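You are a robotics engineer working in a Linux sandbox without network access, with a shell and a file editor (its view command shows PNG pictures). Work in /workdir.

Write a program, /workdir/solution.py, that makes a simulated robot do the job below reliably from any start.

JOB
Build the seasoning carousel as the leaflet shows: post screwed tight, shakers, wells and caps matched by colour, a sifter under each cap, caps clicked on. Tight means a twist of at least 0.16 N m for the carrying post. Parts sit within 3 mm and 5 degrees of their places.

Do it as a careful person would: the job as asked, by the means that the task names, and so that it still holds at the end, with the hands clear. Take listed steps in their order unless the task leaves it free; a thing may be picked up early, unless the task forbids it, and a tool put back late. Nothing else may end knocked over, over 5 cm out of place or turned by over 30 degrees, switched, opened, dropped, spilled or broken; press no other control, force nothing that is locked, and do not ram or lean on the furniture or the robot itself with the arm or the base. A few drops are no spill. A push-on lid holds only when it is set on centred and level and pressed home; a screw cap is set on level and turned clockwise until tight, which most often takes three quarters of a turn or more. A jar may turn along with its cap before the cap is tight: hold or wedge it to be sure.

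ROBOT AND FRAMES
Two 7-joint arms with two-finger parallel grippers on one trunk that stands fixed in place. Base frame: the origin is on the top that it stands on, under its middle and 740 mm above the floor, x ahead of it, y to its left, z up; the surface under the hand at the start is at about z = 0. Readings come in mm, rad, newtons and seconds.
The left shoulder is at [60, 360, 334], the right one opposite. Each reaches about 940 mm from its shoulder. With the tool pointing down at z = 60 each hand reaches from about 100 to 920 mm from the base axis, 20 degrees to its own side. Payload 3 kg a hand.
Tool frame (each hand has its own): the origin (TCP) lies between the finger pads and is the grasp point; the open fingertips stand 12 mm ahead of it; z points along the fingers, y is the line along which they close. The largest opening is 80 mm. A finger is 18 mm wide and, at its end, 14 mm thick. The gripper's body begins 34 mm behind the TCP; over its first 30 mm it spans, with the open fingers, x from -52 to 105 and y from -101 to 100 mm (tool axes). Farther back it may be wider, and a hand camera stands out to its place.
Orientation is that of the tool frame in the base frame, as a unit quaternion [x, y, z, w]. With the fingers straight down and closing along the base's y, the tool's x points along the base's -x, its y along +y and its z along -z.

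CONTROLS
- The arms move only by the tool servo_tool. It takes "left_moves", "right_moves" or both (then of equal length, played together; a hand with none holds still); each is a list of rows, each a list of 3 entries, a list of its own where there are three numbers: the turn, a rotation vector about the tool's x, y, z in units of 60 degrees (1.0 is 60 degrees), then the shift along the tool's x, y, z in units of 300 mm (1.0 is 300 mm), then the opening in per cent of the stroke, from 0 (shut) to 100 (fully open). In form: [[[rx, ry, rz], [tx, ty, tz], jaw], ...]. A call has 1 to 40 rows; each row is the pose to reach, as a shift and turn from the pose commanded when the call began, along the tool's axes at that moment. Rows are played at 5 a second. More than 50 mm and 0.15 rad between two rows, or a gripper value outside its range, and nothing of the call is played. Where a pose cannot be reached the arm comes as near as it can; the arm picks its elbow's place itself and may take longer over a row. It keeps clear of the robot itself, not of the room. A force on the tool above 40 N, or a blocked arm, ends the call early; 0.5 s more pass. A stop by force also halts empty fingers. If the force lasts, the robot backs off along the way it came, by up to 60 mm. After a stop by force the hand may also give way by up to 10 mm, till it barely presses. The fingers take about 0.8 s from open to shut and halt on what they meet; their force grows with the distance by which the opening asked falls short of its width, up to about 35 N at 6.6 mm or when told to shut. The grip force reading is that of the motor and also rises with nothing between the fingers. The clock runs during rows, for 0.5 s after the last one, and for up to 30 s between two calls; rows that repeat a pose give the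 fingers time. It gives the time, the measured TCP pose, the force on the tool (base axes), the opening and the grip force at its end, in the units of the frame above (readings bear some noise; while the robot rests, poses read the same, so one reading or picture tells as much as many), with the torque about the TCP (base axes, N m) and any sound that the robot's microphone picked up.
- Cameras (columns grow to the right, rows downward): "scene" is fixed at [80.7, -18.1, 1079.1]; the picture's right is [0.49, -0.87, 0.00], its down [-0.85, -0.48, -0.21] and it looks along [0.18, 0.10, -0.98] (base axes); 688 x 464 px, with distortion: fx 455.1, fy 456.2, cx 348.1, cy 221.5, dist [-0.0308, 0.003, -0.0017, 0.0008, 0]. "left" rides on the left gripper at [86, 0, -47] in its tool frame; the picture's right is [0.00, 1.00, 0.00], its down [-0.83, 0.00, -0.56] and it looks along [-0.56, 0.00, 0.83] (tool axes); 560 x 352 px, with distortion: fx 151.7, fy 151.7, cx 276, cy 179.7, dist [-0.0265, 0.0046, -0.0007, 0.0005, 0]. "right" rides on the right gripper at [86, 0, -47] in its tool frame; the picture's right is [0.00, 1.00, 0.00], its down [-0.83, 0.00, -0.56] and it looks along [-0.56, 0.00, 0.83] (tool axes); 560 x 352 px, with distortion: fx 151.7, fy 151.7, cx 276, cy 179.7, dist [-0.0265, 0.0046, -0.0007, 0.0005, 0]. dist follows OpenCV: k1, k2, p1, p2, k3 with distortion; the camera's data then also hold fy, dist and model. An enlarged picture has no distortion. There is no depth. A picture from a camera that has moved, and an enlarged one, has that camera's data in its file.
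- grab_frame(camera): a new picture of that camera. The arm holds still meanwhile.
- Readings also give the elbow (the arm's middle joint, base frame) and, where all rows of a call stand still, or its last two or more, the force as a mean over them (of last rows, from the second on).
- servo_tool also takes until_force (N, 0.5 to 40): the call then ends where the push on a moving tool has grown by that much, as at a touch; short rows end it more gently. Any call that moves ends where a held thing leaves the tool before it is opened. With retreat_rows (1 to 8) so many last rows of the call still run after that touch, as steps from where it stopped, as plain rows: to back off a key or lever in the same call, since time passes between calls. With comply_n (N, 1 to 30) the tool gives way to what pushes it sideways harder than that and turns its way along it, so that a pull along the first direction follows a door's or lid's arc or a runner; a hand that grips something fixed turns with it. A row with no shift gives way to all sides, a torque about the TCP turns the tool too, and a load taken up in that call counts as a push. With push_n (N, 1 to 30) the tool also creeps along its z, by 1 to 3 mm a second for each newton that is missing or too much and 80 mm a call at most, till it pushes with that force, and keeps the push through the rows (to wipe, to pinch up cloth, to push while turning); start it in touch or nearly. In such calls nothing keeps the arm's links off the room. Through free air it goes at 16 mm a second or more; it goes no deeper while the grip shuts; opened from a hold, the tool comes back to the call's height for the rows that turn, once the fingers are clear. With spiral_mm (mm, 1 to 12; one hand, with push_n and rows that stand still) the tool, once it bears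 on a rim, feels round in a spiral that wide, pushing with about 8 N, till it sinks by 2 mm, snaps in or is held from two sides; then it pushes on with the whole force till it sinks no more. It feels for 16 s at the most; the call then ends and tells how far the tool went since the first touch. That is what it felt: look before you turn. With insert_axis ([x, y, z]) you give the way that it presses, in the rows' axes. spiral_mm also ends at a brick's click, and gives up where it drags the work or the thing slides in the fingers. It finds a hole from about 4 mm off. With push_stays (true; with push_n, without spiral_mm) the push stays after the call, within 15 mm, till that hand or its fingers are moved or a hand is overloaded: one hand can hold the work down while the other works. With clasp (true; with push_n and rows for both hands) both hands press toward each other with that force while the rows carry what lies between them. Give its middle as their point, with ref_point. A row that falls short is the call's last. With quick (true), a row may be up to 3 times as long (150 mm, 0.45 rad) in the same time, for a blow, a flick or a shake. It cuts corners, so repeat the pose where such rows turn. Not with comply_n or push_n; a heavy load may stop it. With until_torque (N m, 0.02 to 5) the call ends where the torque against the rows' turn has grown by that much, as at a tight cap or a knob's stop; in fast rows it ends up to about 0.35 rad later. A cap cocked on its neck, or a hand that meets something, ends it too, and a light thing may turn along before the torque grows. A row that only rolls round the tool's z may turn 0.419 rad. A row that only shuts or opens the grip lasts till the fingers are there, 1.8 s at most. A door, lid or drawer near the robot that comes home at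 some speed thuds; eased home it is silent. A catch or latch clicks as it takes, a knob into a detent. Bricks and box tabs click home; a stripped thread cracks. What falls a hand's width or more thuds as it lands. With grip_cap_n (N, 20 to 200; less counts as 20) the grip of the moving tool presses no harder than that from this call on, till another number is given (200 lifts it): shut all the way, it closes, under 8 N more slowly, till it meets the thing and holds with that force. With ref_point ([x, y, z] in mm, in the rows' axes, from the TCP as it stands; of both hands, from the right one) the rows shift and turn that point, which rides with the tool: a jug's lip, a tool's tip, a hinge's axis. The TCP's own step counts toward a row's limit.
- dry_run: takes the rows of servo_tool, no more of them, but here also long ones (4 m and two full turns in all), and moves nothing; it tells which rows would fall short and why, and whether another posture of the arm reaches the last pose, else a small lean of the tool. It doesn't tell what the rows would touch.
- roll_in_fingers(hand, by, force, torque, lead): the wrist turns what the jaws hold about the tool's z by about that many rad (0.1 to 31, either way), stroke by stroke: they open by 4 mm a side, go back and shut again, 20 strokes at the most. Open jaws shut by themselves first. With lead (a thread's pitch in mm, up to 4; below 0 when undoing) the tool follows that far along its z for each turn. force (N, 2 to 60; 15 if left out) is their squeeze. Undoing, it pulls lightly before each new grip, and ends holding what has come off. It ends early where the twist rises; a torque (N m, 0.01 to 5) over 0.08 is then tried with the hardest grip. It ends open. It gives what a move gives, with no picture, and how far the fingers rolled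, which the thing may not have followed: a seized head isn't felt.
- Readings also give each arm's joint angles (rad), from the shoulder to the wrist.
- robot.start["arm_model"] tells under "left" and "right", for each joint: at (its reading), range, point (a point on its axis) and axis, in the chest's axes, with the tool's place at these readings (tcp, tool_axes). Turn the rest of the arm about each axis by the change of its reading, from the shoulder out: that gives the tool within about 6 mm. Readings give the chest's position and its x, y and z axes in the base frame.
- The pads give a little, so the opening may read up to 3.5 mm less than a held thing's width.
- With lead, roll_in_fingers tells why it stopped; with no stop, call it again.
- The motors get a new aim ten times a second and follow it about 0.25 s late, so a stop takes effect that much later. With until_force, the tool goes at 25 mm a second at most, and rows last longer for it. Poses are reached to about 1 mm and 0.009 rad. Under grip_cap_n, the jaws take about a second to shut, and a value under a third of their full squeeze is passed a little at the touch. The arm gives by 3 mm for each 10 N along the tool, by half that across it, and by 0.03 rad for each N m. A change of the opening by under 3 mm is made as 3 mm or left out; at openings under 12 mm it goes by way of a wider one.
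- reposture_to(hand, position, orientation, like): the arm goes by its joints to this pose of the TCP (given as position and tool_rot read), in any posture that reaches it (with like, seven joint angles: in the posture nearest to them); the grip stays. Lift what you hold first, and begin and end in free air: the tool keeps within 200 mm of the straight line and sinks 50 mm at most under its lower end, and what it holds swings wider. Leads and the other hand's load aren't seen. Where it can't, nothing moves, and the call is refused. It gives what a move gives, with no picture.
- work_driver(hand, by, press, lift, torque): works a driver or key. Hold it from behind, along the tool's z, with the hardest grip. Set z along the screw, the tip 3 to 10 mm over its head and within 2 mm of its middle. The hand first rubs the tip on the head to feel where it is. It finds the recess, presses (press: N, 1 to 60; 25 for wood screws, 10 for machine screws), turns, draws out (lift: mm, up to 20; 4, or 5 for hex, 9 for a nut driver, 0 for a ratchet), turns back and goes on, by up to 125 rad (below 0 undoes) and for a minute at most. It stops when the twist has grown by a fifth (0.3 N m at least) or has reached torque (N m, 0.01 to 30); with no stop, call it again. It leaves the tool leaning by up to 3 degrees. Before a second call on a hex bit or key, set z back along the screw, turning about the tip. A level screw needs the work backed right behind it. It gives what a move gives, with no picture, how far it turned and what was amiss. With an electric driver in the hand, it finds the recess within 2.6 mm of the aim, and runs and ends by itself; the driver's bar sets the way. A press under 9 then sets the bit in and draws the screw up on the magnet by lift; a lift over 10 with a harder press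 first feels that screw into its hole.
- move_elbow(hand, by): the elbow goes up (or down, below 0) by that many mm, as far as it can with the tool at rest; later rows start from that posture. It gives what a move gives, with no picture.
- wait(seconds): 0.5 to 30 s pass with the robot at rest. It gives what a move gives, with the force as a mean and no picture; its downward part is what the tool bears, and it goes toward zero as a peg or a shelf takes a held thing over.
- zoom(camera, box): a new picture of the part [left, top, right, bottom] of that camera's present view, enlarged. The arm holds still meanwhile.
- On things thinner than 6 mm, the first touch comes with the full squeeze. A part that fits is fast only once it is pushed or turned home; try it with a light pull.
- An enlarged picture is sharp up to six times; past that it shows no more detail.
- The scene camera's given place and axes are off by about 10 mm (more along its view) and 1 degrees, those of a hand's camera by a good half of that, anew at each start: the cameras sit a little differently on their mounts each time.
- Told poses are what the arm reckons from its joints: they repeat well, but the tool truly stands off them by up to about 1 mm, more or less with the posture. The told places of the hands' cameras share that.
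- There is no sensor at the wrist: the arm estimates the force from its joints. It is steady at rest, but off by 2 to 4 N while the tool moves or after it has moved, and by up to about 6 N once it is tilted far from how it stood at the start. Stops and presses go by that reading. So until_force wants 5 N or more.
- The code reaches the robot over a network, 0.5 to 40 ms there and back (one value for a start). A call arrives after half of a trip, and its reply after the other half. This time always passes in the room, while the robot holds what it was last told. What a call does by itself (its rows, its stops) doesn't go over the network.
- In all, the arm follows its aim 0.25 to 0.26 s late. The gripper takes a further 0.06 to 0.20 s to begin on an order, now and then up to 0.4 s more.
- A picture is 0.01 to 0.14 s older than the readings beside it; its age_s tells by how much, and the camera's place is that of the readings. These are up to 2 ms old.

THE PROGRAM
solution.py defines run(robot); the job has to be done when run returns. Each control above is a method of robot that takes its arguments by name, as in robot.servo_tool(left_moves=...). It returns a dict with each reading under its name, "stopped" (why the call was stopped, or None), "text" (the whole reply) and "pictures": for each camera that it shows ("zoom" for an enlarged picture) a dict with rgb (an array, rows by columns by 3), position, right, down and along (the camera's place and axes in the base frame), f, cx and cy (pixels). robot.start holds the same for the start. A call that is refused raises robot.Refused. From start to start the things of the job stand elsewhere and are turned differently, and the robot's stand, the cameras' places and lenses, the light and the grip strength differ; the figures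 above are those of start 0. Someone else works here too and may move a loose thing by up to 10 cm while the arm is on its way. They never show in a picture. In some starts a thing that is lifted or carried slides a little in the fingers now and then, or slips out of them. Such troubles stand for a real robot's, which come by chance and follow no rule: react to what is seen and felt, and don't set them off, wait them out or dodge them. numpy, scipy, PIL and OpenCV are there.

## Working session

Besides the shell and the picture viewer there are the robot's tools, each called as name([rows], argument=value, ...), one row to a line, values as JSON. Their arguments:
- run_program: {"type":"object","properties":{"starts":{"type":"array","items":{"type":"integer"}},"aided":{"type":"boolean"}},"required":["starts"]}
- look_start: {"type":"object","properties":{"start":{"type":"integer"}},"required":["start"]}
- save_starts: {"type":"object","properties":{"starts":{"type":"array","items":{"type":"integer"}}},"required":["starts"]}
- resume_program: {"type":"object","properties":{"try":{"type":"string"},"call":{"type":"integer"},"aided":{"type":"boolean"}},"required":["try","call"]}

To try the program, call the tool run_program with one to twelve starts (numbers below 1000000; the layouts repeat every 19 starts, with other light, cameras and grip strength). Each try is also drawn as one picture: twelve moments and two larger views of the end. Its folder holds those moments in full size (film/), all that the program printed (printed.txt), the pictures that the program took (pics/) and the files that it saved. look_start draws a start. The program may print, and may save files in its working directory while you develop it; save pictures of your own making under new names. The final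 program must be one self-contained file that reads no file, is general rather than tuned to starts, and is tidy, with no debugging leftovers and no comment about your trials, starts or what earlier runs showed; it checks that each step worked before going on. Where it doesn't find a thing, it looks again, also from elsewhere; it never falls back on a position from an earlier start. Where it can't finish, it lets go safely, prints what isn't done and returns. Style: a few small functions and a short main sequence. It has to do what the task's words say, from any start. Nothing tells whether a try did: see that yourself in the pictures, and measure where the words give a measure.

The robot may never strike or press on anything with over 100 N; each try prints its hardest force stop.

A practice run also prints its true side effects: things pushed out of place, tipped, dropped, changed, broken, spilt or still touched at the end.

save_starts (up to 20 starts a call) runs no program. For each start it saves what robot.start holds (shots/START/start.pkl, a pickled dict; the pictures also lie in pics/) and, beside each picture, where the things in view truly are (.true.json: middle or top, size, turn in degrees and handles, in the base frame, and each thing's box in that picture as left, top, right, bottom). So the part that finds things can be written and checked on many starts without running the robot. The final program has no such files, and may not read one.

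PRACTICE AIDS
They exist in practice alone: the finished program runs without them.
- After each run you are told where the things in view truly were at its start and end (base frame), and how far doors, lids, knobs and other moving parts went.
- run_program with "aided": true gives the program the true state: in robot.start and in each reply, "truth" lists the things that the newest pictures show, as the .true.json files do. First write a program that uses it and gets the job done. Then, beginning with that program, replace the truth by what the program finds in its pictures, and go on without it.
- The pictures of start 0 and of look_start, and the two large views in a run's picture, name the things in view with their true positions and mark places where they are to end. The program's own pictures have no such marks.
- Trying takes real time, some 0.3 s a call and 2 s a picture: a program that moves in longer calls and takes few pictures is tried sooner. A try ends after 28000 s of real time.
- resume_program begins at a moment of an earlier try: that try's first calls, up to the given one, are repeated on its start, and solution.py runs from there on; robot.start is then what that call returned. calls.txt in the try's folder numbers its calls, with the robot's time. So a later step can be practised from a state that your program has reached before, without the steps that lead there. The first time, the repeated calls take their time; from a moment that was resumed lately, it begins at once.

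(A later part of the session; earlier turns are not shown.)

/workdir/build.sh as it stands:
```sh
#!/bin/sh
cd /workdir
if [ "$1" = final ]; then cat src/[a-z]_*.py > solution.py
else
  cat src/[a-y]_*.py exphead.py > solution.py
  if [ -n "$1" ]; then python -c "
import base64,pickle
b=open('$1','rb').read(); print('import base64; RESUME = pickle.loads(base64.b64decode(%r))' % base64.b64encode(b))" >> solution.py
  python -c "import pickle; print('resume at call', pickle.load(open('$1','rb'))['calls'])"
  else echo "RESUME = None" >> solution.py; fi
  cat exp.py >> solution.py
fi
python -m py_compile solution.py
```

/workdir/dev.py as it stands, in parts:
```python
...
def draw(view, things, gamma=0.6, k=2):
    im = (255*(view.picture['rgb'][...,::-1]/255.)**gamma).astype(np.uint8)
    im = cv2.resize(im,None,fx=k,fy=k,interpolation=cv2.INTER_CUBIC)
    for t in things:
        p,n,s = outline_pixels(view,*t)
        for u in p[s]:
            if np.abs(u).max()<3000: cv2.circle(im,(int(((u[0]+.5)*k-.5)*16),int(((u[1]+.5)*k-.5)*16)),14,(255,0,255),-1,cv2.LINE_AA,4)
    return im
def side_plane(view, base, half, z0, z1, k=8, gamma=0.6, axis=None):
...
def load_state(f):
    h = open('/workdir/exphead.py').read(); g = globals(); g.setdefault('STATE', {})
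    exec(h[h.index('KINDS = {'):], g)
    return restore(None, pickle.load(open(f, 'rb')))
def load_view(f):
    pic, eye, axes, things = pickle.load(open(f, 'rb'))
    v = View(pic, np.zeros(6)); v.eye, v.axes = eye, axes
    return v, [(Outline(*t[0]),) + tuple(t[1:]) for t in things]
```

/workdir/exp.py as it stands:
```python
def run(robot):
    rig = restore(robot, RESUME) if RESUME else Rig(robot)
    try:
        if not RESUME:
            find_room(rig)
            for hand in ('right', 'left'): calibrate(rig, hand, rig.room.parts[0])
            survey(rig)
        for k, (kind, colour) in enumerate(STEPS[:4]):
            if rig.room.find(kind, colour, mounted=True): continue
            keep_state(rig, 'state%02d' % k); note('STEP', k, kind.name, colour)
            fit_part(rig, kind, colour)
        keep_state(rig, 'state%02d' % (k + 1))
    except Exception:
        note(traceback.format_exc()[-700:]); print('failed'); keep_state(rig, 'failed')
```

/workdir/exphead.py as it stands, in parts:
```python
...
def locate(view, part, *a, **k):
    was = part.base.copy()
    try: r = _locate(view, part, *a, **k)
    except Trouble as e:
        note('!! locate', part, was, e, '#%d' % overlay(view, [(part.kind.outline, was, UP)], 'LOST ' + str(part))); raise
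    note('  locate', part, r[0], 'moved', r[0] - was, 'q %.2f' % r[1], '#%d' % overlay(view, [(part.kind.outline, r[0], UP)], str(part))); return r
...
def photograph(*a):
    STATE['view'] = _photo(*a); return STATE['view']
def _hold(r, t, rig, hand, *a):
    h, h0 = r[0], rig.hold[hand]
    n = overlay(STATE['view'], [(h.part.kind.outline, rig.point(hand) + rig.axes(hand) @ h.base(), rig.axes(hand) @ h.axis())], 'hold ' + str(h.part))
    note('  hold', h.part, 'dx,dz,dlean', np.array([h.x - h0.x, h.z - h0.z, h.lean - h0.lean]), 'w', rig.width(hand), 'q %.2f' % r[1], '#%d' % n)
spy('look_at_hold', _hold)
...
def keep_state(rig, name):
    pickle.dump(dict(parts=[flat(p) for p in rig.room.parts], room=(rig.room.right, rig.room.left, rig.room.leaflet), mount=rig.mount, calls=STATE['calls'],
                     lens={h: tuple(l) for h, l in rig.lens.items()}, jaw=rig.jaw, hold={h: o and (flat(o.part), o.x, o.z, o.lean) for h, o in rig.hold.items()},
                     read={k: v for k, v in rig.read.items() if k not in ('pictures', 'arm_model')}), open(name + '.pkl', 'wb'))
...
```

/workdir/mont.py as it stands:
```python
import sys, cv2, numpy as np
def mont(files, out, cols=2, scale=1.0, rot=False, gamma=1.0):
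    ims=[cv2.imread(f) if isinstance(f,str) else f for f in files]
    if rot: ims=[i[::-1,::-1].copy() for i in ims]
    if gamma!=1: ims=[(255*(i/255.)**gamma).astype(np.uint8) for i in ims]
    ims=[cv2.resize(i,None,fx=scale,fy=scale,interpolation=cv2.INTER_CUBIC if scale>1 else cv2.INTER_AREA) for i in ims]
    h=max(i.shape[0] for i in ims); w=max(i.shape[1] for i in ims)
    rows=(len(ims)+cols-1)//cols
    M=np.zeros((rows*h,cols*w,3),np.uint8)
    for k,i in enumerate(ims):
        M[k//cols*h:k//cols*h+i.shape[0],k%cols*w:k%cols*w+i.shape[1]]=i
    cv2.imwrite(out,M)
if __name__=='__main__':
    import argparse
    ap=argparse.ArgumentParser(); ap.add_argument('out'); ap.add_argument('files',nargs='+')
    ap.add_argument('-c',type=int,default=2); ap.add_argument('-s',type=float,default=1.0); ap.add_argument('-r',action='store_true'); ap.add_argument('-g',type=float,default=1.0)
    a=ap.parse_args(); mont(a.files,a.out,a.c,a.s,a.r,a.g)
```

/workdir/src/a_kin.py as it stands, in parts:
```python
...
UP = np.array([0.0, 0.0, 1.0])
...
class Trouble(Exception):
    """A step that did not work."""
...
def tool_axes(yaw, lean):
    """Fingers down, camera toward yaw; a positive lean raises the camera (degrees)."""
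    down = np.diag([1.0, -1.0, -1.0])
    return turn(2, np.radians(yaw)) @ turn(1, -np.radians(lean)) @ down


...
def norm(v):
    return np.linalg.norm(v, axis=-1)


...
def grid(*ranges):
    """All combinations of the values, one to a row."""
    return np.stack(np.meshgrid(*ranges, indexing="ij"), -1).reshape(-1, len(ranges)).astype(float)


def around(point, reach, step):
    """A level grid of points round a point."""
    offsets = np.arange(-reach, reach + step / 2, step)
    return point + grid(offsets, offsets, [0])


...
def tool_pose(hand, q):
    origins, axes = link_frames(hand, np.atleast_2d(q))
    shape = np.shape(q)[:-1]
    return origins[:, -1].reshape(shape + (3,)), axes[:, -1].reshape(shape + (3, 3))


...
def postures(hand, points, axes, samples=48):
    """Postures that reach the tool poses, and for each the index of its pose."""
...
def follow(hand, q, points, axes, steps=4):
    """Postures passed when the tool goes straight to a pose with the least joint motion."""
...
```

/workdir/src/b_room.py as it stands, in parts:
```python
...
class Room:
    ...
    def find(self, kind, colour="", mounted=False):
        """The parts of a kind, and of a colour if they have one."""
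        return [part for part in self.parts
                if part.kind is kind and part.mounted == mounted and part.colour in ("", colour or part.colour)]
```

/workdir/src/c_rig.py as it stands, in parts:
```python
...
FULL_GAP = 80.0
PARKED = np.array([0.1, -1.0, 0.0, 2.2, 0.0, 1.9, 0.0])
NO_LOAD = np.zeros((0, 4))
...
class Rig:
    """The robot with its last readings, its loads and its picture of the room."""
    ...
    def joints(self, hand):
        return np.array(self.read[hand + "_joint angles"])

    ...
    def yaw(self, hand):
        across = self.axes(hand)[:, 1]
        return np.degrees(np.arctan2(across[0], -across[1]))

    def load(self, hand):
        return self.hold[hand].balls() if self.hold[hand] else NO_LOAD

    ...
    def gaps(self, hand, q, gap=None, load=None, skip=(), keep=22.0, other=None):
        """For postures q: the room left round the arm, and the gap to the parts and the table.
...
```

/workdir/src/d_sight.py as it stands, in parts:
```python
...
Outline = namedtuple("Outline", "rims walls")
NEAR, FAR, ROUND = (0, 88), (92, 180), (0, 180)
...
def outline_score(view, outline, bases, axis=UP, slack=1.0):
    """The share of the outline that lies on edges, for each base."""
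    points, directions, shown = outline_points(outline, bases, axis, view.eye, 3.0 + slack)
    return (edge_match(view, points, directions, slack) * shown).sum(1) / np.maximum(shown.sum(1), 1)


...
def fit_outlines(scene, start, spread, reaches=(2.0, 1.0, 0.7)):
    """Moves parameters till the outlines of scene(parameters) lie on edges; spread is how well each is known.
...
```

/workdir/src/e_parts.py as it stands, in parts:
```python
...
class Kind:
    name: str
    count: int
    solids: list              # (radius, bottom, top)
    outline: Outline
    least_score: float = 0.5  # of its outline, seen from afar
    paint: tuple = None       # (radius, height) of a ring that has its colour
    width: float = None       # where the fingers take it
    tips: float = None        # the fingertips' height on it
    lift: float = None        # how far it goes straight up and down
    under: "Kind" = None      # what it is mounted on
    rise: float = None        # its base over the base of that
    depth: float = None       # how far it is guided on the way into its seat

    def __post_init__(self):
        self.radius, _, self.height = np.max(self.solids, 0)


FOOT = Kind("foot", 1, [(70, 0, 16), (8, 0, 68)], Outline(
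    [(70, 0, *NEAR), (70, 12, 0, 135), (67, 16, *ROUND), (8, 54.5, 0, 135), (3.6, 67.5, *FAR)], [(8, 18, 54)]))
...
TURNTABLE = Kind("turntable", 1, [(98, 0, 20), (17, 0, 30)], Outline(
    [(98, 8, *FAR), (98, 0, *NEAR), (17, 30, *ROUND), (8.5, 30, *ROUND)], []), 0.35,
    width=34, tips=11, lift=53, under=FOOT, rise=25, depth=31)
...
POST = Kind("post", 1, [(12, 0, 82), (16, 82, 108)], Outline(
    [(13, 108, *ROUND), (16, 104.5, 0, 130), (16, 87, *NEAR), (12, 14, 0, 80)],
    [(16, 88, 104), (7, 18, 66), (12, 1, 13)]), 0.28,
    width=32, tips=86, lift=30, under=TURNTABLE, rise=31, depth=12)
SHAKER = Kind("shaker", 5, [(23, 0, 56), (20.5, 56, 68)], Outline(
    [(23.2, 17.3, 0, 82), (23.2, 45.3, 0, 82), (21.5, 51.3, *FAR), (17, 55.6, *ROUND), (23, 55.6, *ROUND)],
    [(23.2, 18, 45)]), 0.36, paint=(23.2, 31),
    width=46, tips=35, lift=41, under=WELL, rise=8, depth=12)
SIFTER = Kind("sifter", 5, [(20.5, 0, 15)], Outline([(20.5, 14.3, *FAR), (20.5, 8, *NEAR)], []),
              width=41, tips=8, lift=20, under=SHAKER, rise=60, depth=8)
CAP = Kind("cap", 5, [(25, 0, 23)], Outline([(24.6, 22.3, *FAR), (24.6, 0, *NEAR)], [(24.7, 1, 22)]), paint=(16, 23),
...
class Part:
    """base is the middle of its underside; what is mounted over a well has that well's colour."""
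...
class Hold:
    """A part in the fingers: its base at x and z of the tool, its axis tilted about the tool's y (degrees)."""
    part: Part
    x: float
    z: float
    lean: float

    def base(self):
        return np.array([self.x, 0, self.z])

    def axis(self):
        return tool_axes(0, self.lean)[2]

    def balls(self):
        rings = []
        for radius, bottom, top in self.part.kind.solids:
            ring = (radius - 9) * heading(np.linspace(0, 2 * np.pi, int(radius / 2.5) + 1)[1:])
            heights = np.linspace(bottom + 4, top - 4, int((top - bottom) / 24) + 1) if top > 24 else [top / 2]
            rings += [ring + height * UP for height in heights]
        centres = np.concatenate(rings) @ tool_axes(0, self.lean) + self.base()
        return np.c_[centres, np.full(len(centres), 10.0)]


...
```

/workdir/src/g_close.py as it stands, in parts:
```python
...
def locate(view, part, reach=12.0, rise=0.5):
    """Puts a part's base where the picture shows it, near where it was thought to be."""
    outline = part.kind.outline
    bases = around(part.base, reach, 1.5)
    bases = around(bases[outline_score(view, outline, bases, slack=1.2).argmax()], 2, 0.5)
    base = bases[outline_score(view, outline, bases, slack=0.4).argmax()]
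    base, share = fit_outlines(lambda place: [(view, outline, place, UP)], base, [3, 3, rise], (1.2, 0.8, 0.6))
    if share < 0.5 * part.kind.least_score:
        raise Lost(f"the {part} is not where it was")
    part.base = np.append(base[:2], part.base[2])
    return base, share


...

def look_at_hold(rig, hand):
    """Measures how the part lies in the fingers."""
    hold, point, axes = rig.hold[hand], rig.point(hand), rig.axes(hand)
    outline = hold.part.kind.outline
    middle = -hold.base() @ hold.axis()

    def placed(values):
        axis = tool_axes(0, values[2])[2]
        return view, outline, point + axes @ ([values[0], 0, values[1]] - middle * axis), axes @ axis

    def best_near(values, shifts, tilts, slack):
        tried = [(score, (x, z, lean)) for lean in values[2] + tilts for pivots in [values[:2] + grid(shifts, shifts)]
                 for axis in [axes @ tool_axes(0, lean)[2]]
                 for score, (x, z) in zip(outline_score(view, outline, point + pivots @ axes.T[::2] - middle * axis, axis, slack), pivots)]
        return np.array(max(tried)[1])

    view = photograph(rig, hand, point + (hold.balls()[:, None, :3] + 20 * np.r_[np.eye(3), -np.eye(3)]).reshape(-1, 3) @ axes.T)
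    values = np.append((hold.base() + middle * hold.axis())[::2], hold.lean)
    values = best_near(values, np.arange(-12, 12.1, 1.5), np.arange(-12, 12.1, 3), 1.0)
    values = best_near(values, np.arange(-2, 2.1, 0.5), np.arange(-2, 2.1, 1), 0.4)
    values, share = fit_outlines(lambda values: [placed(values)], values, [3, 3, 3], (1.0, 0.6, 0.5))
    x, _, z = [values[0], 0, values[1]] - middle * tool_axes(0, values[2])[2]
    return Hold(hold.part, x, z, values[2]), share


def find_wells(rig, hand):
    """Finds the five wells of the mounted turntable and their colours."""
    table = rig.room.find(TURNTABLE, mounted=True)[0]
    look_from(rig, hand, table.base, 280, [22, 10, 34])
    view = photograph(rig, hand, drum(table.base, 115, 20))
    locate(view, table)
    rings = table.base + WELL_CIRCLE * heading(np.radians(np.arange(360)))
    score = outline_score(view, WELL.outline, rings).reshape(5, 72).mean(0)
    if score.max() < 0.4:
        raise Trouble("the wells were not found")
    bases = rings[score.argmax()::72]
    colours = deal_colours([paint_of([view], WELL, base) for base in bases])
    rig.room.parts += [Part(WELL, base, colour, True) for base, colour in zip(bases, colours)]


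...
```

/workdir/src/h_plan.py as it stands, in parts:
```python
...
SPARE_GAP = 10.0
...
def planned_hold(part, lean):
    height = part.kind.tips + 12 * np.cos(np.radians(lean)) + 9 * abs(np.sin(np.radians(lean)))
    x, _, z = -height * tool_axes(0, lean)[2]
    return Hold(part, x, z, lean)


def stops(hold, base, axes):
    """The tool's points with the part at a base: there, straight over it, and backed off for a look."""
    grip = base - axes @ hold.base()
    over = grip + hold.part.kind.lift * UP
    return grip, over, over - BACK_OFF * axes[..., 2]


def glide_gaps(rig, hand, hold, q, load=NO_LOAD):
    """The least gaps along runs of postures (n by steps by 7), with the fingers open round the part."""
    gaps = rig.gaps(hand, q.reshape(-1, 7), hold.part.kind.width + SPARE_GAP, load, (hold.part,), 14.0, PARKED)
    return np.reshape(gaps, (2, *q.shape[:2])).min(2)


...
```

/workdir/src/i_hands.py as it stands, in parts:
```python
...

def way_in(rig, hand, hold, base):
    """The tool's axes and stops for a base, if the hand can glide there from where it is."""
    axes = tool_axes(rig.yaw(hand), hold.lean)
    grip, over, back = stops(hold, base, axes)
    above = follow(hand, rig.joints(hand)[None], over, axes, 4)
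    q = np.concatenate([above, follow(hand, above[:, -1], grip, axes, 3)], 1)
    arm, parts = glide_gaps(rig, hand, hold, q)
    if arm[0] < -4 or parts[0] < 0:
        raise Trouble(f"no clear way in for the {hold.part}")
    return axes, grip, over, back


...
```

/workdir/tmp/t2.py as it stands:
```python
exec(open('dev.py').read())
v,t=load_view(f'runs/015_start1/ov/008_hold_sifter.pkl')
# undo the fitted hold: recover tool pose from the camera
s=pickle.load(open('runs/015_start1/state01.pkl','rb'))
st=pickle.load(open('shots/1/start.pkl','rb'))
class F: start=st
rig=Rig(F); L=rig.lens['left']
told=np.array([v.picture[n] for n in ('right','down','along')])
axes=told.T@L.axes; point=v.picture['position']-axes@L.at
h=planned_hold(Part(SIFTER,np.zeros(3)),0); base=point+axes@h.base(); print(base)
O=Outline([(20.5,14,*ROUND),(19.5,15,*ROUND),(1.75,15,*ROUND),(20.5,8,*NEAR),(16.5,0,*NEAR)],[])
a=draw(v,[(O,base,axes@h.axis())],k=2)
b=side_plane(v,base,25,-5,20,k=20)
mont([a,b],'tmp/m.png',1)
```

View /workdir/tmp/m.png

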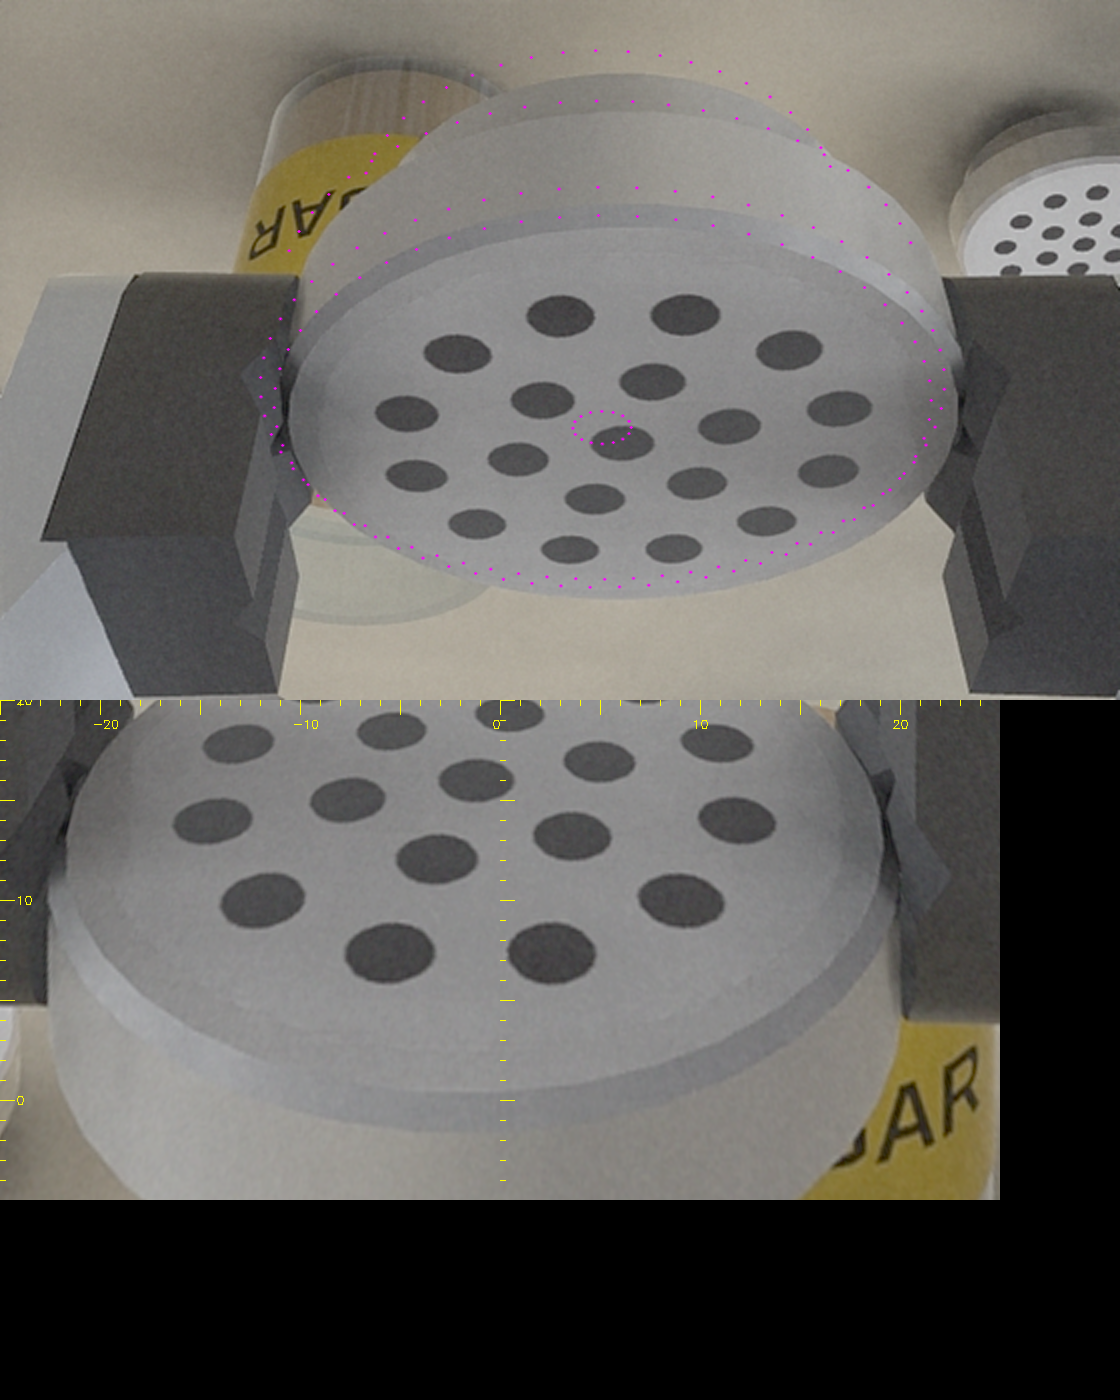

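```bash
cd /workdir && cat >> tmp/t2.py <<'E'
def scene(p):
    O=Outline([(20.5,p[4],*ROUND),(p[5],15,*ROUND),(1.75,15,*ROUND),(20.5,p[6],*NEAR),(p[7],0,0,50)],[])
    return [(v,O,point+axes@p[:3],axes@tool_axes(0,p[3])[2])]
p0=np.r_[h.base()+[-1,1.3,0],0,14,19.5,8,16]
p,q=fit_outlines(scene,p0,[3,3,3,3,1,1,1,1],(1,.6,.5,.4)); print(p,p-p0,q)
cv2.imwrite('tmp/m.png',draw(v,[t[1:] for t in scene(p)]))
E
python tmp/t2.py
```

```text
[421.48 153.39  95.28]
[ 0.18  1.19 19.08  0.03 14.34 19.58  8.04 15.98] [ 1.18 -0.11 -0.92  0.03  0.34  0.08  0.04 -0.02] 0.7360711323568578
```

View /workdir/tmp/m.png

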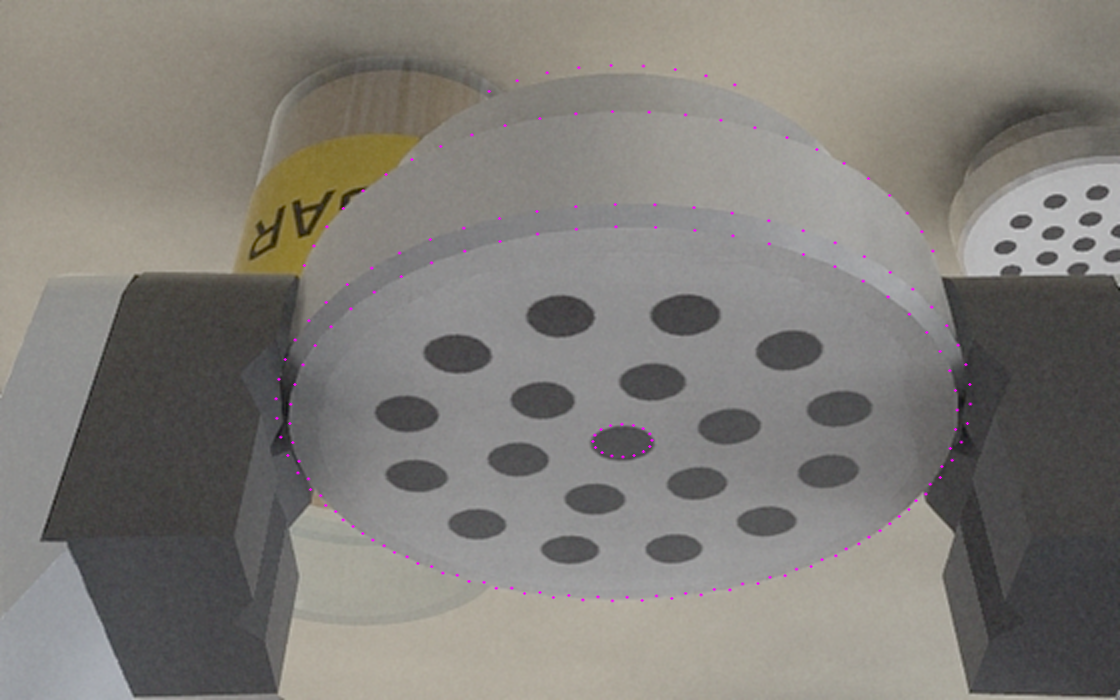

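```bash
cd /workdir && python - <<'E'
import re
def sub(f,a,b,n=1):
    s=open(f).read(); assert a in s,(f,a); open(f,'w').write(s.replace(a,b) if n==0 else s.replace(a,b,n))
f='src/e_parts.py'
sub(f,'''    depth: float = None       # how far it is guided on the way into its seat

    def __post_init__(self):
        self.radius, _, self.height = np.max(self.solids, 0)
''','''    depth: float = None       # how far it is guided on the way into its seat
    details: tuple = ()       # rims that show only from near

    def __post_init__(self):
        self.radius, _, self.height = np.max(self.solids, 0)
        self.close_outline = Outline(self.outline.rims + list(self.details), self.outline.walls)
''')
sub(f,"under=SHAKER, rise=60, depth=8)","under=SHAKER, rise=60, depth=8,\n              details=((19.6, 15, *NEAR), (20.5, 14.3, 0, 70), (1.75, 15, *ROUND), (16.5, 0.9, 0, 45)))")
sub(f,'''    """A part in the fingers: its base at x and z of the tool, its axis tilted about the tool's y (degrees)."""
    part: Part
    x: float
    z: float
    lean: float

    def base(self):
        return np.array([self.x, 0, self.z])
''','''    """A part in the fingers: its base in the tool's frame, and the tool's lean that sets it upright."""
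    part: Part
    base: np.ndarray
    lean: float
''')
sub(f,"+ self.base()","+ self.base")
f='src/h_plan.py'
sub(f,'''    x, _, z = -height * tool_axes(0, lean)[2]
    return Hold(part, x, z, lean)''','''    return Hold(part, -height * tool_axes(0, lean)[2], lean)''')
sub(f,"hold.base()","hold.base")
sub('src/i_hands.py',"hold.base()","hold.base")
f='src/g_close.py'
s=open(f).read(); i=s.index('def look_at_hold'); j=s.index('def find_wells')
s=s[:i]+'''def fit_hold(view, hold, point, axes):
    """How a part lies in the fingers of a tool at a pose, and the share of its outline that is seen."""
    outline, middle = hold.part.kind.close_outline, hold.part.kind.tips + 8

    def bases(pivots, lean):
        return pivots - middle * tool_axes(0, lean)[2]

    def placed(pivots, lean):
        return point + bases(pivots, lean) @ axes.T, axes @ tool_axes(0, lean)[2]

    def best_near(values, shifts, sideways, tilts, slack):
        pivots, leans = values[:3] + grid(shifts, sideways, shifts), values[3] + tilts
        score = np.array([outline_score(view, outline, *placed(pivots, lean), slack) for lean in leans])
        i, j = np.unravel_index(score.argmax(), score.shape)
        return np.append(pivots[j], leans[i])

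    values = np.append(hold.base + middle * hold.axis(), hold.lean)
    values = best_near(values, np.arange(-12, 12.1, 1.5), [0], np.arange(-12, 12.1, 3), 1.0)
    values = best_near(values, np.arange(-2, 2.1, 0.5), np.arange(-2, 2.1, 0.67), np.arange(-3, 3.1, 1.5), 0.4)
    values, share = fit_outlines(lambda values: [(view, outline, *placed(values[:3], values[3]))],
                                 values, [3, 1.5, 3, 3], (1.0, 0.6, 0.5))
    return Hold(hold.part, bases(values[:3], values[3]), values[3]), share


def look_at_hold(rig, hand):
    """Measures how the part lies in the fingers."""
    hold, point, axes = rig.hold[hand], rig.point(hand), rig.axes(hand)
    corners = (hold.balls()[:, None, :3] + 20 * np.r_[np.eye(3), -np.eye(3)]).reshape(-1, 3)
    return fit_hold(photograph(rig, hand, point + corners @ axes.T), hold, point, axes)


'''+s[j:]
s=s.replace("    outline = part.kind.outline\n    bases = around(part.base, reach","    outline = part.kind.close_outline\n    bases = around(part.base, reach")
open(f,'w').write(s)
f='exphead.py'
sub(f,"rig.axes(hand) @ h.base(),","rig.axes(hand) @ h.base,")
sub(f,"np.array([h.x - h0.x, h.z - h0.z, h.lean - h0.lean])","np.r_[h.base - h0.base, h.lean - h0.lean]")
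sub(f,"'dx,dz,dlean'","'dxyz,dlean'")
sub(f,"o.x, o.z, o.lean","o.base, o.lean")
sub(f,"kind.outline","kind.close_outline",0)
E
./build.sh
```

```text
(no output)
```

run_program(starts=[1])

```text
start 1: the program ran to its end; ended at 237 s after 165 calls; force stops 0; side effects: none; picture: runs/016_start1/film.png
truly, at the start (base frame, mm): thrust bearing middle [301.0, -636.0, 5.0], turned -70.0 degrees; turntable middle [380.0, -425.0, 15.0], turned -70.0 degrees; salt shaker middle [406.0, 31.0, 34.0], turned -76.0 degrees; sifter middle [300.0, -86.0, 8.0], turned -66.0 degrees; sugar shaker middle [361.0, 238.0, 34.0], turned -125.0 degrees; sifter middle [178.0, -30.0, 8.0], turned -106.0 degrees; chilli shaker middle [402.0, -73.0, 34.0], turned -110.0 degrees; sifter middle [133.0, 64.0, 8.0], turned -81.0 degrees; pepper shaker middle [286.0, 82.0, 34.0], turned -97.0 degrees; sifter middle [287.0, 151.0, 8.0], turned -94.0 degrees; cumin shaker middle [328.0, 8.0, 34.0], turned -117.0 degrees; sifter middle [152.0, 190.0, 8.0], turned -68.0 degrees; carrying post middle [372.0, -633.0, 54.0], turned -79.0 degrees; shaker cap middle [157.0, -567.0, 11.0], turned -90.0 degrees; shaker cap middle [181.0, -323.0, 11.0], turned -111.0 degrees; shaker cap middle [211.0, -417.0, 11.0], turned -114.0 degrees
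truly, at the end (base frame, mm): thrust bearing middle [299.0, -210.0, 21.0], turned 20.0 degrees; turntable middle [380.0, -425.0, 15.0], turned -70.0 degrees; salt shaker middle [406.0, 31.0, 34.0], turned -76.0 degrees; sifter middle [421.0, 150.0, 8.0], turned -51.0 degrees; sugar shaker middle [361.0, 238.0, 34.0], turned -125.0 degrees; sifter middle [178.0, -30.0, 8.0], turned -106.0 degrees; chilli shaker middle [402.0, -73.0, 34.0], turned -110.0 degrees; sifter middle [133.0, 64.0, 8.0], turned -81.0 degrees; pepper shaker middle [286.0, 82.0, 34.0], turned -97.0 degrees; sifter middle [287.0, 151.0, 8.0], turned -94.0 degrees; cumin shaker middle [328.0, 8.0, 34.0], turned -117.0 degrees; sifter middle [152.0, 190.0, 8.0], turned -68.0 degrees; carrying post middle [372.0, -633.0, 54.0], turned -79.0 degrees; shaker cap middle [157.0, -567.0, 11.0], turned -90.0 degrees; shaker cap middle [181.0, -323.0, 11.0], turned -111.0 degrees; shaker cap middle [211.0, -417.0, 11.0], turned -114.0 degrees
failed
```

```bash
cd /workdir; sed -n '3,100p' runs/016_start1/log.txt | cut -c1-250 | grep -v "^ *[~^]"; cat > tmp/t1.py <<'E'
exec(open('dev.py').read())
rig=load_state('runs/016_start1/failed.pkl'); hand='right'; part=rig.room.find(TURNTABLE)[0]
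hold=planned_hold(part,0)
print(rig.joints(hand), rig.point(hand), rig.yaw(hand), rig.joints('left'))
axes = tool_axes(rig.yaw(hand), hold.lean)
grip, over, back = stops(hold, part.base, axes)
above = follow(hand, rig.joints(hand)[None], over, axes, 4)
q = np.concatenate([above, follow(hand, above[:, -1], grip, axes, 3)], 1)
print(q, rig.gaps(hand, q.reshape(-1, 7), hold.part.kind.width + SPARE_GAP, NO_LOAD, (hold.part,), 14.0, PARKED))
E
python tmp/t1.py
```

```text
 103   138 SURVEY -808.0 416.0 [ 520.15 -399.8    77.83] [('turntable', 380, -425), ('yellow cap', 181, -324), ('red cap', 212, -417), ('bearing', 301, -638), ('blue cap', 158, -568), ('black cap', 132, -643), ('sifter', 299, -86), ('sifter', 176, -3
 103   138 STEP 0 bearing 
 103   138 PLAN bearing [ 301. -638.    0.] -> [ 300.63 -208.8    23.  ] ('right', 30, np.float64(1.8)) 4.3s
 107   157   locate bearing [ 300.41 -636.32    0.02] moved [-0.59  1.68  0.02] q 0.86 #1
 110   159   locate bearing [ 300.41 -636.27    0.25] moved [-0.    0.05  0.25] q 0.97 #2
 118   172   locate foot [ 299.51 -210.29    0.21] moved [-1.12 -1.49  0.21] q 0.43 #3
 120   173   hold bearing dxyz,dlean [ 0.18 -0.34 -0.38  1.08] w 51.2 q 0.92 #4
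 124   182   lower short 0.0 [ 299.3 -210.    39. ]
 129   188   locate bearing [ 299.17 -210.02   16.13] moved [-0.33  0.27  0.13] q 0.87 #5
 129   188 STEP 1 turntable 
 129   188 PLAN sifter [299. -86.   0.] -> [420. 152.   0.] ('left', 0, np.float64(0.7)) 0.9s
 137   200   locate sifter [300.43 -84.24  -0.04] moved [ 1.43  1.76 -0.04] q 0.86 #6
 140   202   locate sifter [300.23 -84.15   0.12] moved [-0.2   0.09  0.12] q 0.87 #7
 148   212   hold sifter dxyz,dlean [-0.42 -0.8  -0.85  0.61] w 39.3 q 0.72 #8
 152   218     servo_tool left {'until_force': 7.0} [419.6 151.   19.1] F [0.1 1.  2.3] T [ 0.03 -0.14 -0.21] w 39.3 stopped in row 8 (left hand): the force on the tool changed by as much as was asked; the commanded pose now lies on the row's line, a
 152   218   lower short -0.1 [419.6 151.   19.1]
 157   223   locate sifter [420.75 151.6    0.04] moved [ 0.75 -0.4   0.04] q 0.93 #9
 157   223 PLAN turntable [ 380. -425.    0.] -> [ 299.51 -210.29   25.  ] ('right', 0, np.float64(2.3)) 1.6s
 165   237   locate turntable [ 379.97 -425.13   -0.1 ] moved [-0.03 -0.13 -0.1 ] q 0.77 #10
 165   237 Traceback (most recent call last):
  File "solution.py", line 1351, in run
    fit_part(rig, kind, colour)
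  File "solution.py", line 1262, in fit_part
    mount(rig, part, colour, move)
  File "solution.py", line 1213, in mount
    pick(rig, part, move)
  File "solution.py", line 1147, in pick
    axes, _, over, _ = way_in(rig, hand, hold, part.base)
  File "solution.py", line 1132, in way_in
    raise Trouble(f"no clear way in for the {hold.part}")
<run_path>.Trouble: no clear way in for the turntable

[-1.09 -0.49  1.07  2.9   0.77  0.64  0.97] [ 380.4 -425.1  151.2] 82.61982222087134 [ 0.09 -1.    0.    2.2   0.    1.9  -0.01]
[[[-1.15 -0.4   1.14  2.91  0.76  0.54  0.98]
  [-1.24 -0.3   1.24  2.91  0.72  0.43  1.  ]
  [-1.42 -0.18  1.39  2.92  0.61  0.31  1.08]
  [-1.94 -0.05  1.82  2.94  0.28  0.19  1.31]
  [-2.47 -0.15  2.45  2.9   0.65  0.16  1.03]
  [-2.66 -0.24  2.69  2.84  0.92  0.13  0.83]
  [-2.79 -0.32  2.85  2.78  1.12  0.1   0.66]]] (array([39.46, 37.76, 34.58, 25.06, 40.59, 49.9 , -6.64]), array([147.67, 134.94, 117.6 , 102.57,  86.46,  71.15,  58.  ]))
```

```bash
cd /workdir && cat > edit.py <<'E'
def sub(f,a,b,n=1):
    s=open(f).read(); assert a in s,(f,a); open(f,'w').write(s.replace(a,b) if n==0 else s.replace(a,b,n))
def swap(f,name,new):
    """replace top-level def/class `name`"""
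    import re
    s=open(f).read(); m=re.search(r'^(def|class) %s\b'%name,s,re.M); assert m,name
    e=re.search(r'\n\n\n(?=\S)',s[m.start():]); end=m.start()+e.start()+1 if e else len(s)
    new=new.strip('\n')
    open(f,'w').write(s[:m.start()]+(new+'\n'+s[end:] if new else s[end+2:]))
E
python - <<'E'
from edit import *
f='src/h_plan.py'
swap(f,'reaches','''
def glide_in(hand, q, hold, base, axes):
    """The postures passed from q by way of the stop over a base down to it."""
    grip, over, _ = stops(hold, base, axes)
    above = follow(hand, q, over, axes, 4)
    return np.concatenate([q[:, None], above, follow(hand, above[:, -1], grip, axes, 3)], 1)


def reaches(rig, hand, hold, base, most=250):
    """Postures at the look stop from which the hand can glide in to the base, and what each costs."""
    axes = tool_axes(np.arange(0, 360, 7.5), hold.lean)
    grip, over, back = stops(hold, base, axes)
    q, index = postures(hand, grip, axes, 24)
    if len(q):
        arm, parts = glide_gaps(rig, hand, hold, q[:, None])
        good = rig.random.permutation(np.flatnonzero((arm > 1) & (parts > 2)))[:most]
        q, index = q[good], index[good]
    if not len(q):
        return q, np.zeros(0)
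    for stop in (over, back):
        q = follow(hand, q, stop[index], axes[index], 3)[:, -1]
    run = glide_in(hand, q, hold, base, axes[index])
    swing = np.abs(np.diff(run, axis=1)).max((1, 2))
    arm, parts = glide_gaps(rig, hand, hold, run)
    loaded = glide_gaps(rig, hand, hold, run[:, :4], hold.balls())[1]
    end_arm, end_parts = rig.gaps(hand, q, FULL_GAP, hold.balls(), (hold.part,), other=PARKED)
    good = (arm > 1) & (parts > 2) & (loaded > 4) & (end_arm > 1) & (end_parts > 8) & (swing < 0.22)
    good &= norm(tool_pose(hand, q)[0] - back[index]) < 2
    cost = 0.06 * (25 - np.minimum(arm, end_arm)).clip(0) + 0.2 * (12 - parts).clip(0) + 3 * swing
    return q[good], cost[good]
''')
swap('src/i_hands.py','way_in','''
def way_in(rig, hand, hold, base):
    """The tool's axes and stops for a base, if the hand can glide there from where it is."""
    axes = tool_axes(rig.yaw(hand), hold.lean)
    arm, parts = glide_gaps(rig, hand, hold, glide_in(hand, rig.joints(hand)[None], hold, base, axes))
    if arm[0] < -4 or parts[0] < 0:
        raise Trouble(f"no clear way in for the {hold.part}")
    return axes, *stops(hold, base, axes)
''')
E
./build.sh runs/016_start1/failed.pkl
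```

```text
resume at call 165
```

resume_program(try="016_start1", call=165)

```text
start 1: the program ran to its end; ended at 497 s after 102 calls; force stops 0; side effects: none; picture: runs/017_start1/film.png
truly, at the start (base frame, mm): thrust bearing middle [301.0, -636.0, 5.0], turned -70.0 degrees; turntable middle [380.0, -425.0, 15.0], turned -70.0 degrees; salt shaker middle [406.0, 31.0, 34.0], turned -76.0 degrees; sifter middle [300.0, -86.0, 8.0], turned -66.0 degrees; sugar shaker middle [361.0, 238.0, 34.0], turned -125.0 degrees; sifter middle [178.0, -30.0, 8.0], turned -106.0 degrees; chilli shaker middle [402.0, -73.0, 34.0], turned -110.0 degrees; sifter middle [133.0, 64.0, 8.0], turned -81.0 degrees; pepper shaker middle [286.0, 82.0, 34.0], turned -97.0 degrees; sifter middle [287.0, 151.0, 8.0], turned -94.0 degrees; cumin shaker middle [328.0, 8.0, 34.0], turned -117.0 degrees; sifter middle [152.0, 190.0, 8.0], turned -68.0 degrees; carrying post middle [372.0, -633.0, 54.0], turned -79.0 degrees; shaker cap middle [157.0, -567.0, 11.0], turned -90.0 degrees; shaker cap middle [181.0, -323.0, 11.0], turned -111.0 degrees; shaker cap middle [211.0, -417.0, 11.0], turned -114.0 degrees
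truly, at the end (base frame, mm): turntable middle [299.0, -210.0, 40.0], turned -63.0 degrees; salt shaker middle [239.0, -240.0, 67.0], turned -145.0 degrees; sifter middle [421.0, 150.0, 8.0], turned -51.0 degrees; sugar shaker middle [361.0, 238.0, 34.0], turned -125.0 degrees; sifter middle [178.0, -30.0, 8.0], turned -106.0 degrees; chilli shaker middle [402.0, -73.0, 34.0], turned -110.0 degrees; sifter middle [133.0, 64.0, 8.0], turned -81.0 degrees; pepper shaker middle [286.0, 82.0, 34.0], turned -97.0 degrees; sifter middle [287.0, 151.0, 8.0], turned -94.0 degrees; cumin shaker middle [328.0, 8.0, 34.0], turned -117.0 degrees; sifter middle [152.0, 190.0, 8.0], turned -68.0 degrees; carrying post middle [299.0, -210.0, 110.0], turned -157.0 degrees; shaker cap middle [157.0, -567.0, 11.0], turned -90.0 degrees; shaker cap middle [181.0, -323.0, 11.0], turned -111.0 degrees; shaker cap middle [211.0, -417.0, 11.0], turned -114.0 degrees; shaker cap middle [130.0, -643.0, 11.0], turned -63.0 degrees
```

```bash
cd /workdir; cat runs/017_start1/log.txt | cut -c1-520 | grep -v "^ *[~^]"; cat > ovm.sh <<'E'
#!/bin/sh
# ovm.sh run first last [cols] [scale]
python - "$@" <<'P'
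import sys,glob,os
from mont import mont
r=glob.glob('runs/%s*'%sys.argv[1])[0]; a=sys.argv[2]
if ',' in a: ks=[int(x) for x in a.split(',') if x]; rest=sys.argv[3:]
else: ks=range(int(a),int(sys.argv[3])+1); rest=sys.argv[4:]
fs=[f for f in sorted(glob.glob(r+'/ov/*.jpg')) if int(os.path.basename(f)[:3]) in ks]
mont(fs,'tmp/m.png',int(rest[0]) if rest else 3,float(rest[1]) if len(rest)>1 else 1.0)
P
E
chmod +x ovm.sh; ./ovm.sh 017 1 30 4 0.8
```

```text
 165     0 STEP 1 turntable 
 165     0 PLAN turntable [ 379.97 -425.13    0.  ] -> [ 299.51 -210.29   25.  ] ('right', 0, np.float64(3.1)) 2.7s
 174   253   locate turntable [ 379.47 -425.45   -0.02] moved [-0.5  -0.32 -0.02] q 0.77 #1
 177   256   locate turntable [ 379.47 -425.19   -0.03] moved [ 0.    0.26 -0.03] q 0.67 #2
 191   277   hold turntable dxyz,dlean [-0.71 -0.67 -0.86  0.36] w 34.0 q 0.46 #3
 195   286     servo_tool right {'until_force': 7.0} [ 299.7 -209.9   47.5] F [-0.2 -0.8 -1. ] T [-0.01  0.05  0.04] w 34.0 stopped in row 20 (right hand): the force on the tool changed by as much as was asked; the commanded pose now lies on the row's line, as far along as the tool got
 195   286   lower short 0.4 [ 299.7 -209.9   47.5]
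 200   292   locate turntable [ 299.57 -210.38   24.88] moved [ 0.06 -0.09 -0.12] q 0.73 #4
 203   294   locate turntable [ 299.46 -210.57   24.82] moved [-0.11 -0.19 -0.18] q 0.71 #5
 203   294 STEP 2 post 
 203   294 PLAN post [ 372. -635.    0.] -> [ 299.46 -210.57   56.  ] ('right', 0, np.float64(1.9)) 0.9s
 209   304   locate post [ 371.54 -633.38   -0.03] moved [-0.46  1.62 -0.03] q 0.57 #6
 212   306   locate post [ 371.51 -633.06   -0.12] moved [-0.02  0.32 -0.12] q 0.51 #7
 221   317   locate turntable [ 299.53 -210.38   24.59] moved [ 0.07  0.19 -0.41] q 0.67 #8
 223   318   hold post dxyz,dlean [-3.13  0.58  1.11  0.37] w 32.0 q 0.36 #9
 227   323     servo_tool right {'until_force': 7.0} [ 301.2 -212.9  166.2] F [-0.1 -0.3  0.3] T [0.03 0.06 0.08] w 32.0 stopped in row 5 (right hand): the force on the tool changed by as much as was asked; the commanded pose now lies on the row's line, as far along as the tool got
 227   323   lower short 11.1 [ 301.2 -212.9  166.2]
 228   391     roll_in_fingers right {'by': 31, 'force': 20, 'torque': 0.3, 'lead': 1.25} [ 299.9 -210.2  162.2] F [-0.8 -0.8 -1.4] T [-0.09  0.02  0.03] w 49.2 fingers rolled: 19.74 | strokes: 7
 229   446     roll_in_fingers right {'by': 31, 'force': 20, 'torque': 0.3, 'lead': 1.25} [ 299.4 -210.2  160.9] F [-0.4 -1.4 -0.5] T [0.05 0.02 0.07] w 48.2 fingers rolled: 6.789 | strokes: 6 | stopped: the twist at the wrist rose to the torque asked for
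 234   451   locate post [ 299.28 -210.19   56.03] moved [-0.25  0.19  0.03] q 0.59 #10
 234   451 STEP 3 shaker blue
 234   451 PLAN blue shaker [406.  31.   0.] -> [ 239.76 -240.99   33.  ] ('left', 0, np.float64(1.4)) 1.2s
 243   466   locate blue shaker [407.4   32.11   0.22] moved [1.4  1.11 0.22] q 0.71 #11
 246   469   locate blue shaker [407.4   32.     0.45] moved [-0.01 -0.11  0.45] q 0.58 #12
 256   484   spin -1.5
 256   484   locate blue well [ 239.85 -239.12   24.84] moved [ 0.87  0.29 -0.16] q 0.50 #13
 258   485   hold blue shaker dxyz,dlean [ 0.69  0.25 -0.22 -0.2 ] w 45.5 q 0.61 #14
 262   492     servo_tool left {'until_force': 7.0} [ 238.9 -240.3   80. ] F [2.1 0.4 3.1] T [ 0.    0.28 -0.18] w 45.2 stopped in row 10 (left hand): the force on the tool changed by as much as was asked; the commanded pose now lies on the row's line, as far along as the tool got
 262   492   lower short 0.2 [ 238.9 -240.3   80. ]
 267   497   locate blue shaker [ 239.34 -239.33   33.27] moved [-0.52 -0.21  0.27] q 0.69 #15
```

View /workdir/tmp/m.png

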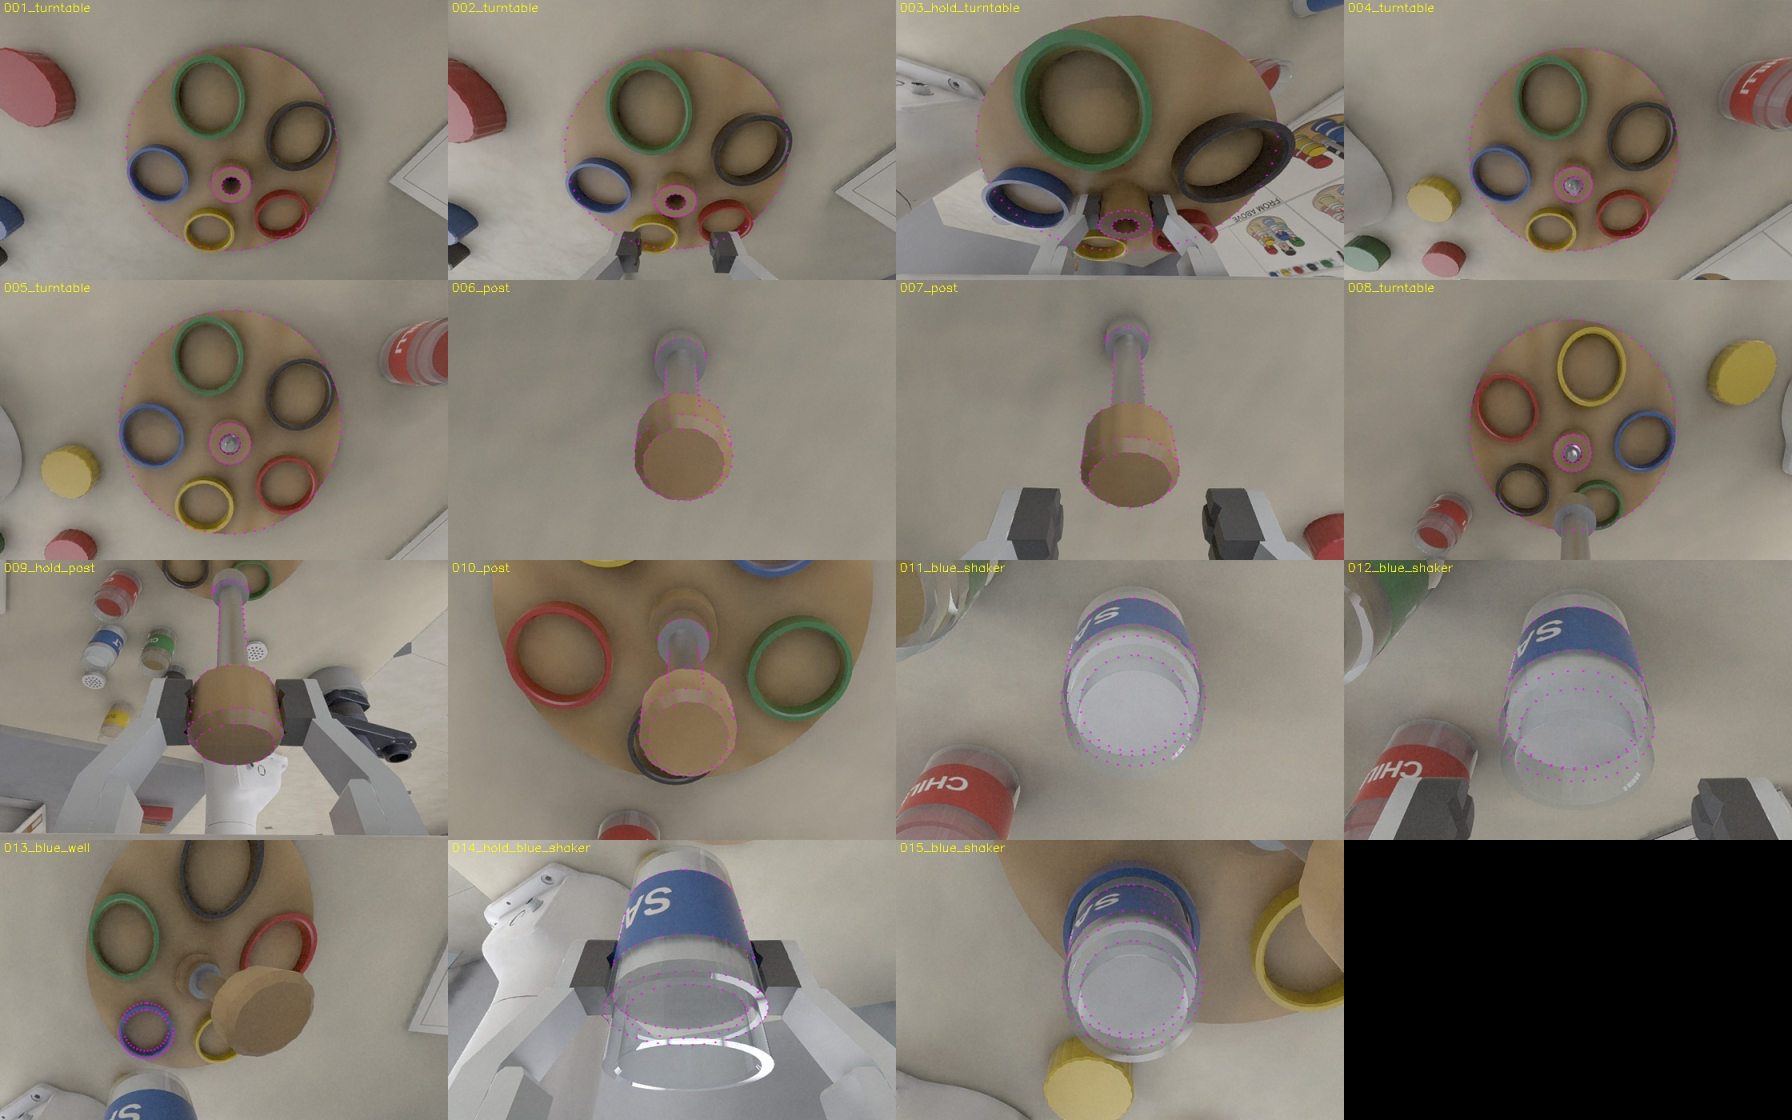

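```bash
cd /workdir && cat >> dev.py <<'E'
def tool_of(v, hand, start=1):
    class F: pass
    F.start = pickle.load(open(f'/workdir/shots/{start}/start.pkl', 'rb'))
    L = Rig(F).lens[hand]
    axes = np.array([v.picture[n] for n in ('right', 'down', 'along')]).T @ L.axes
    return v.picture['position'] - axes @ L.at, axes
E
cat > tmp/t2.py <<'E'
exec(open('dev.py').read())
ims=[]
v,t=load_view('runs/017_start1/ov/007_post.pkl'); ims.append(side_plane(v,t[0][1],25,-20,130,k=7))
v,t=load_view('runs/017_start1/ov/009_hold_post.pkl'); point,axes=tool_of(v,'right')
h=planned_hold(Part(POST,np.zeros(3)),0); base=point+axes@h.base
ims.append(side_plane(v,base,25,-20,130,k=7))
ims.append(draw(v,[(POST.outline,base,UP)],k=3)[:,550:1150])
v,t=load_view('runs/017_start1/ov/010_post.pkl'); ims.append(side_plane(v,t[0][1],25,-20,130,k=7))
cv2.imwrite('tmp/m.png',np.hstack(ims))
E
python tmp/t2.py
```

```text
(no output)
```

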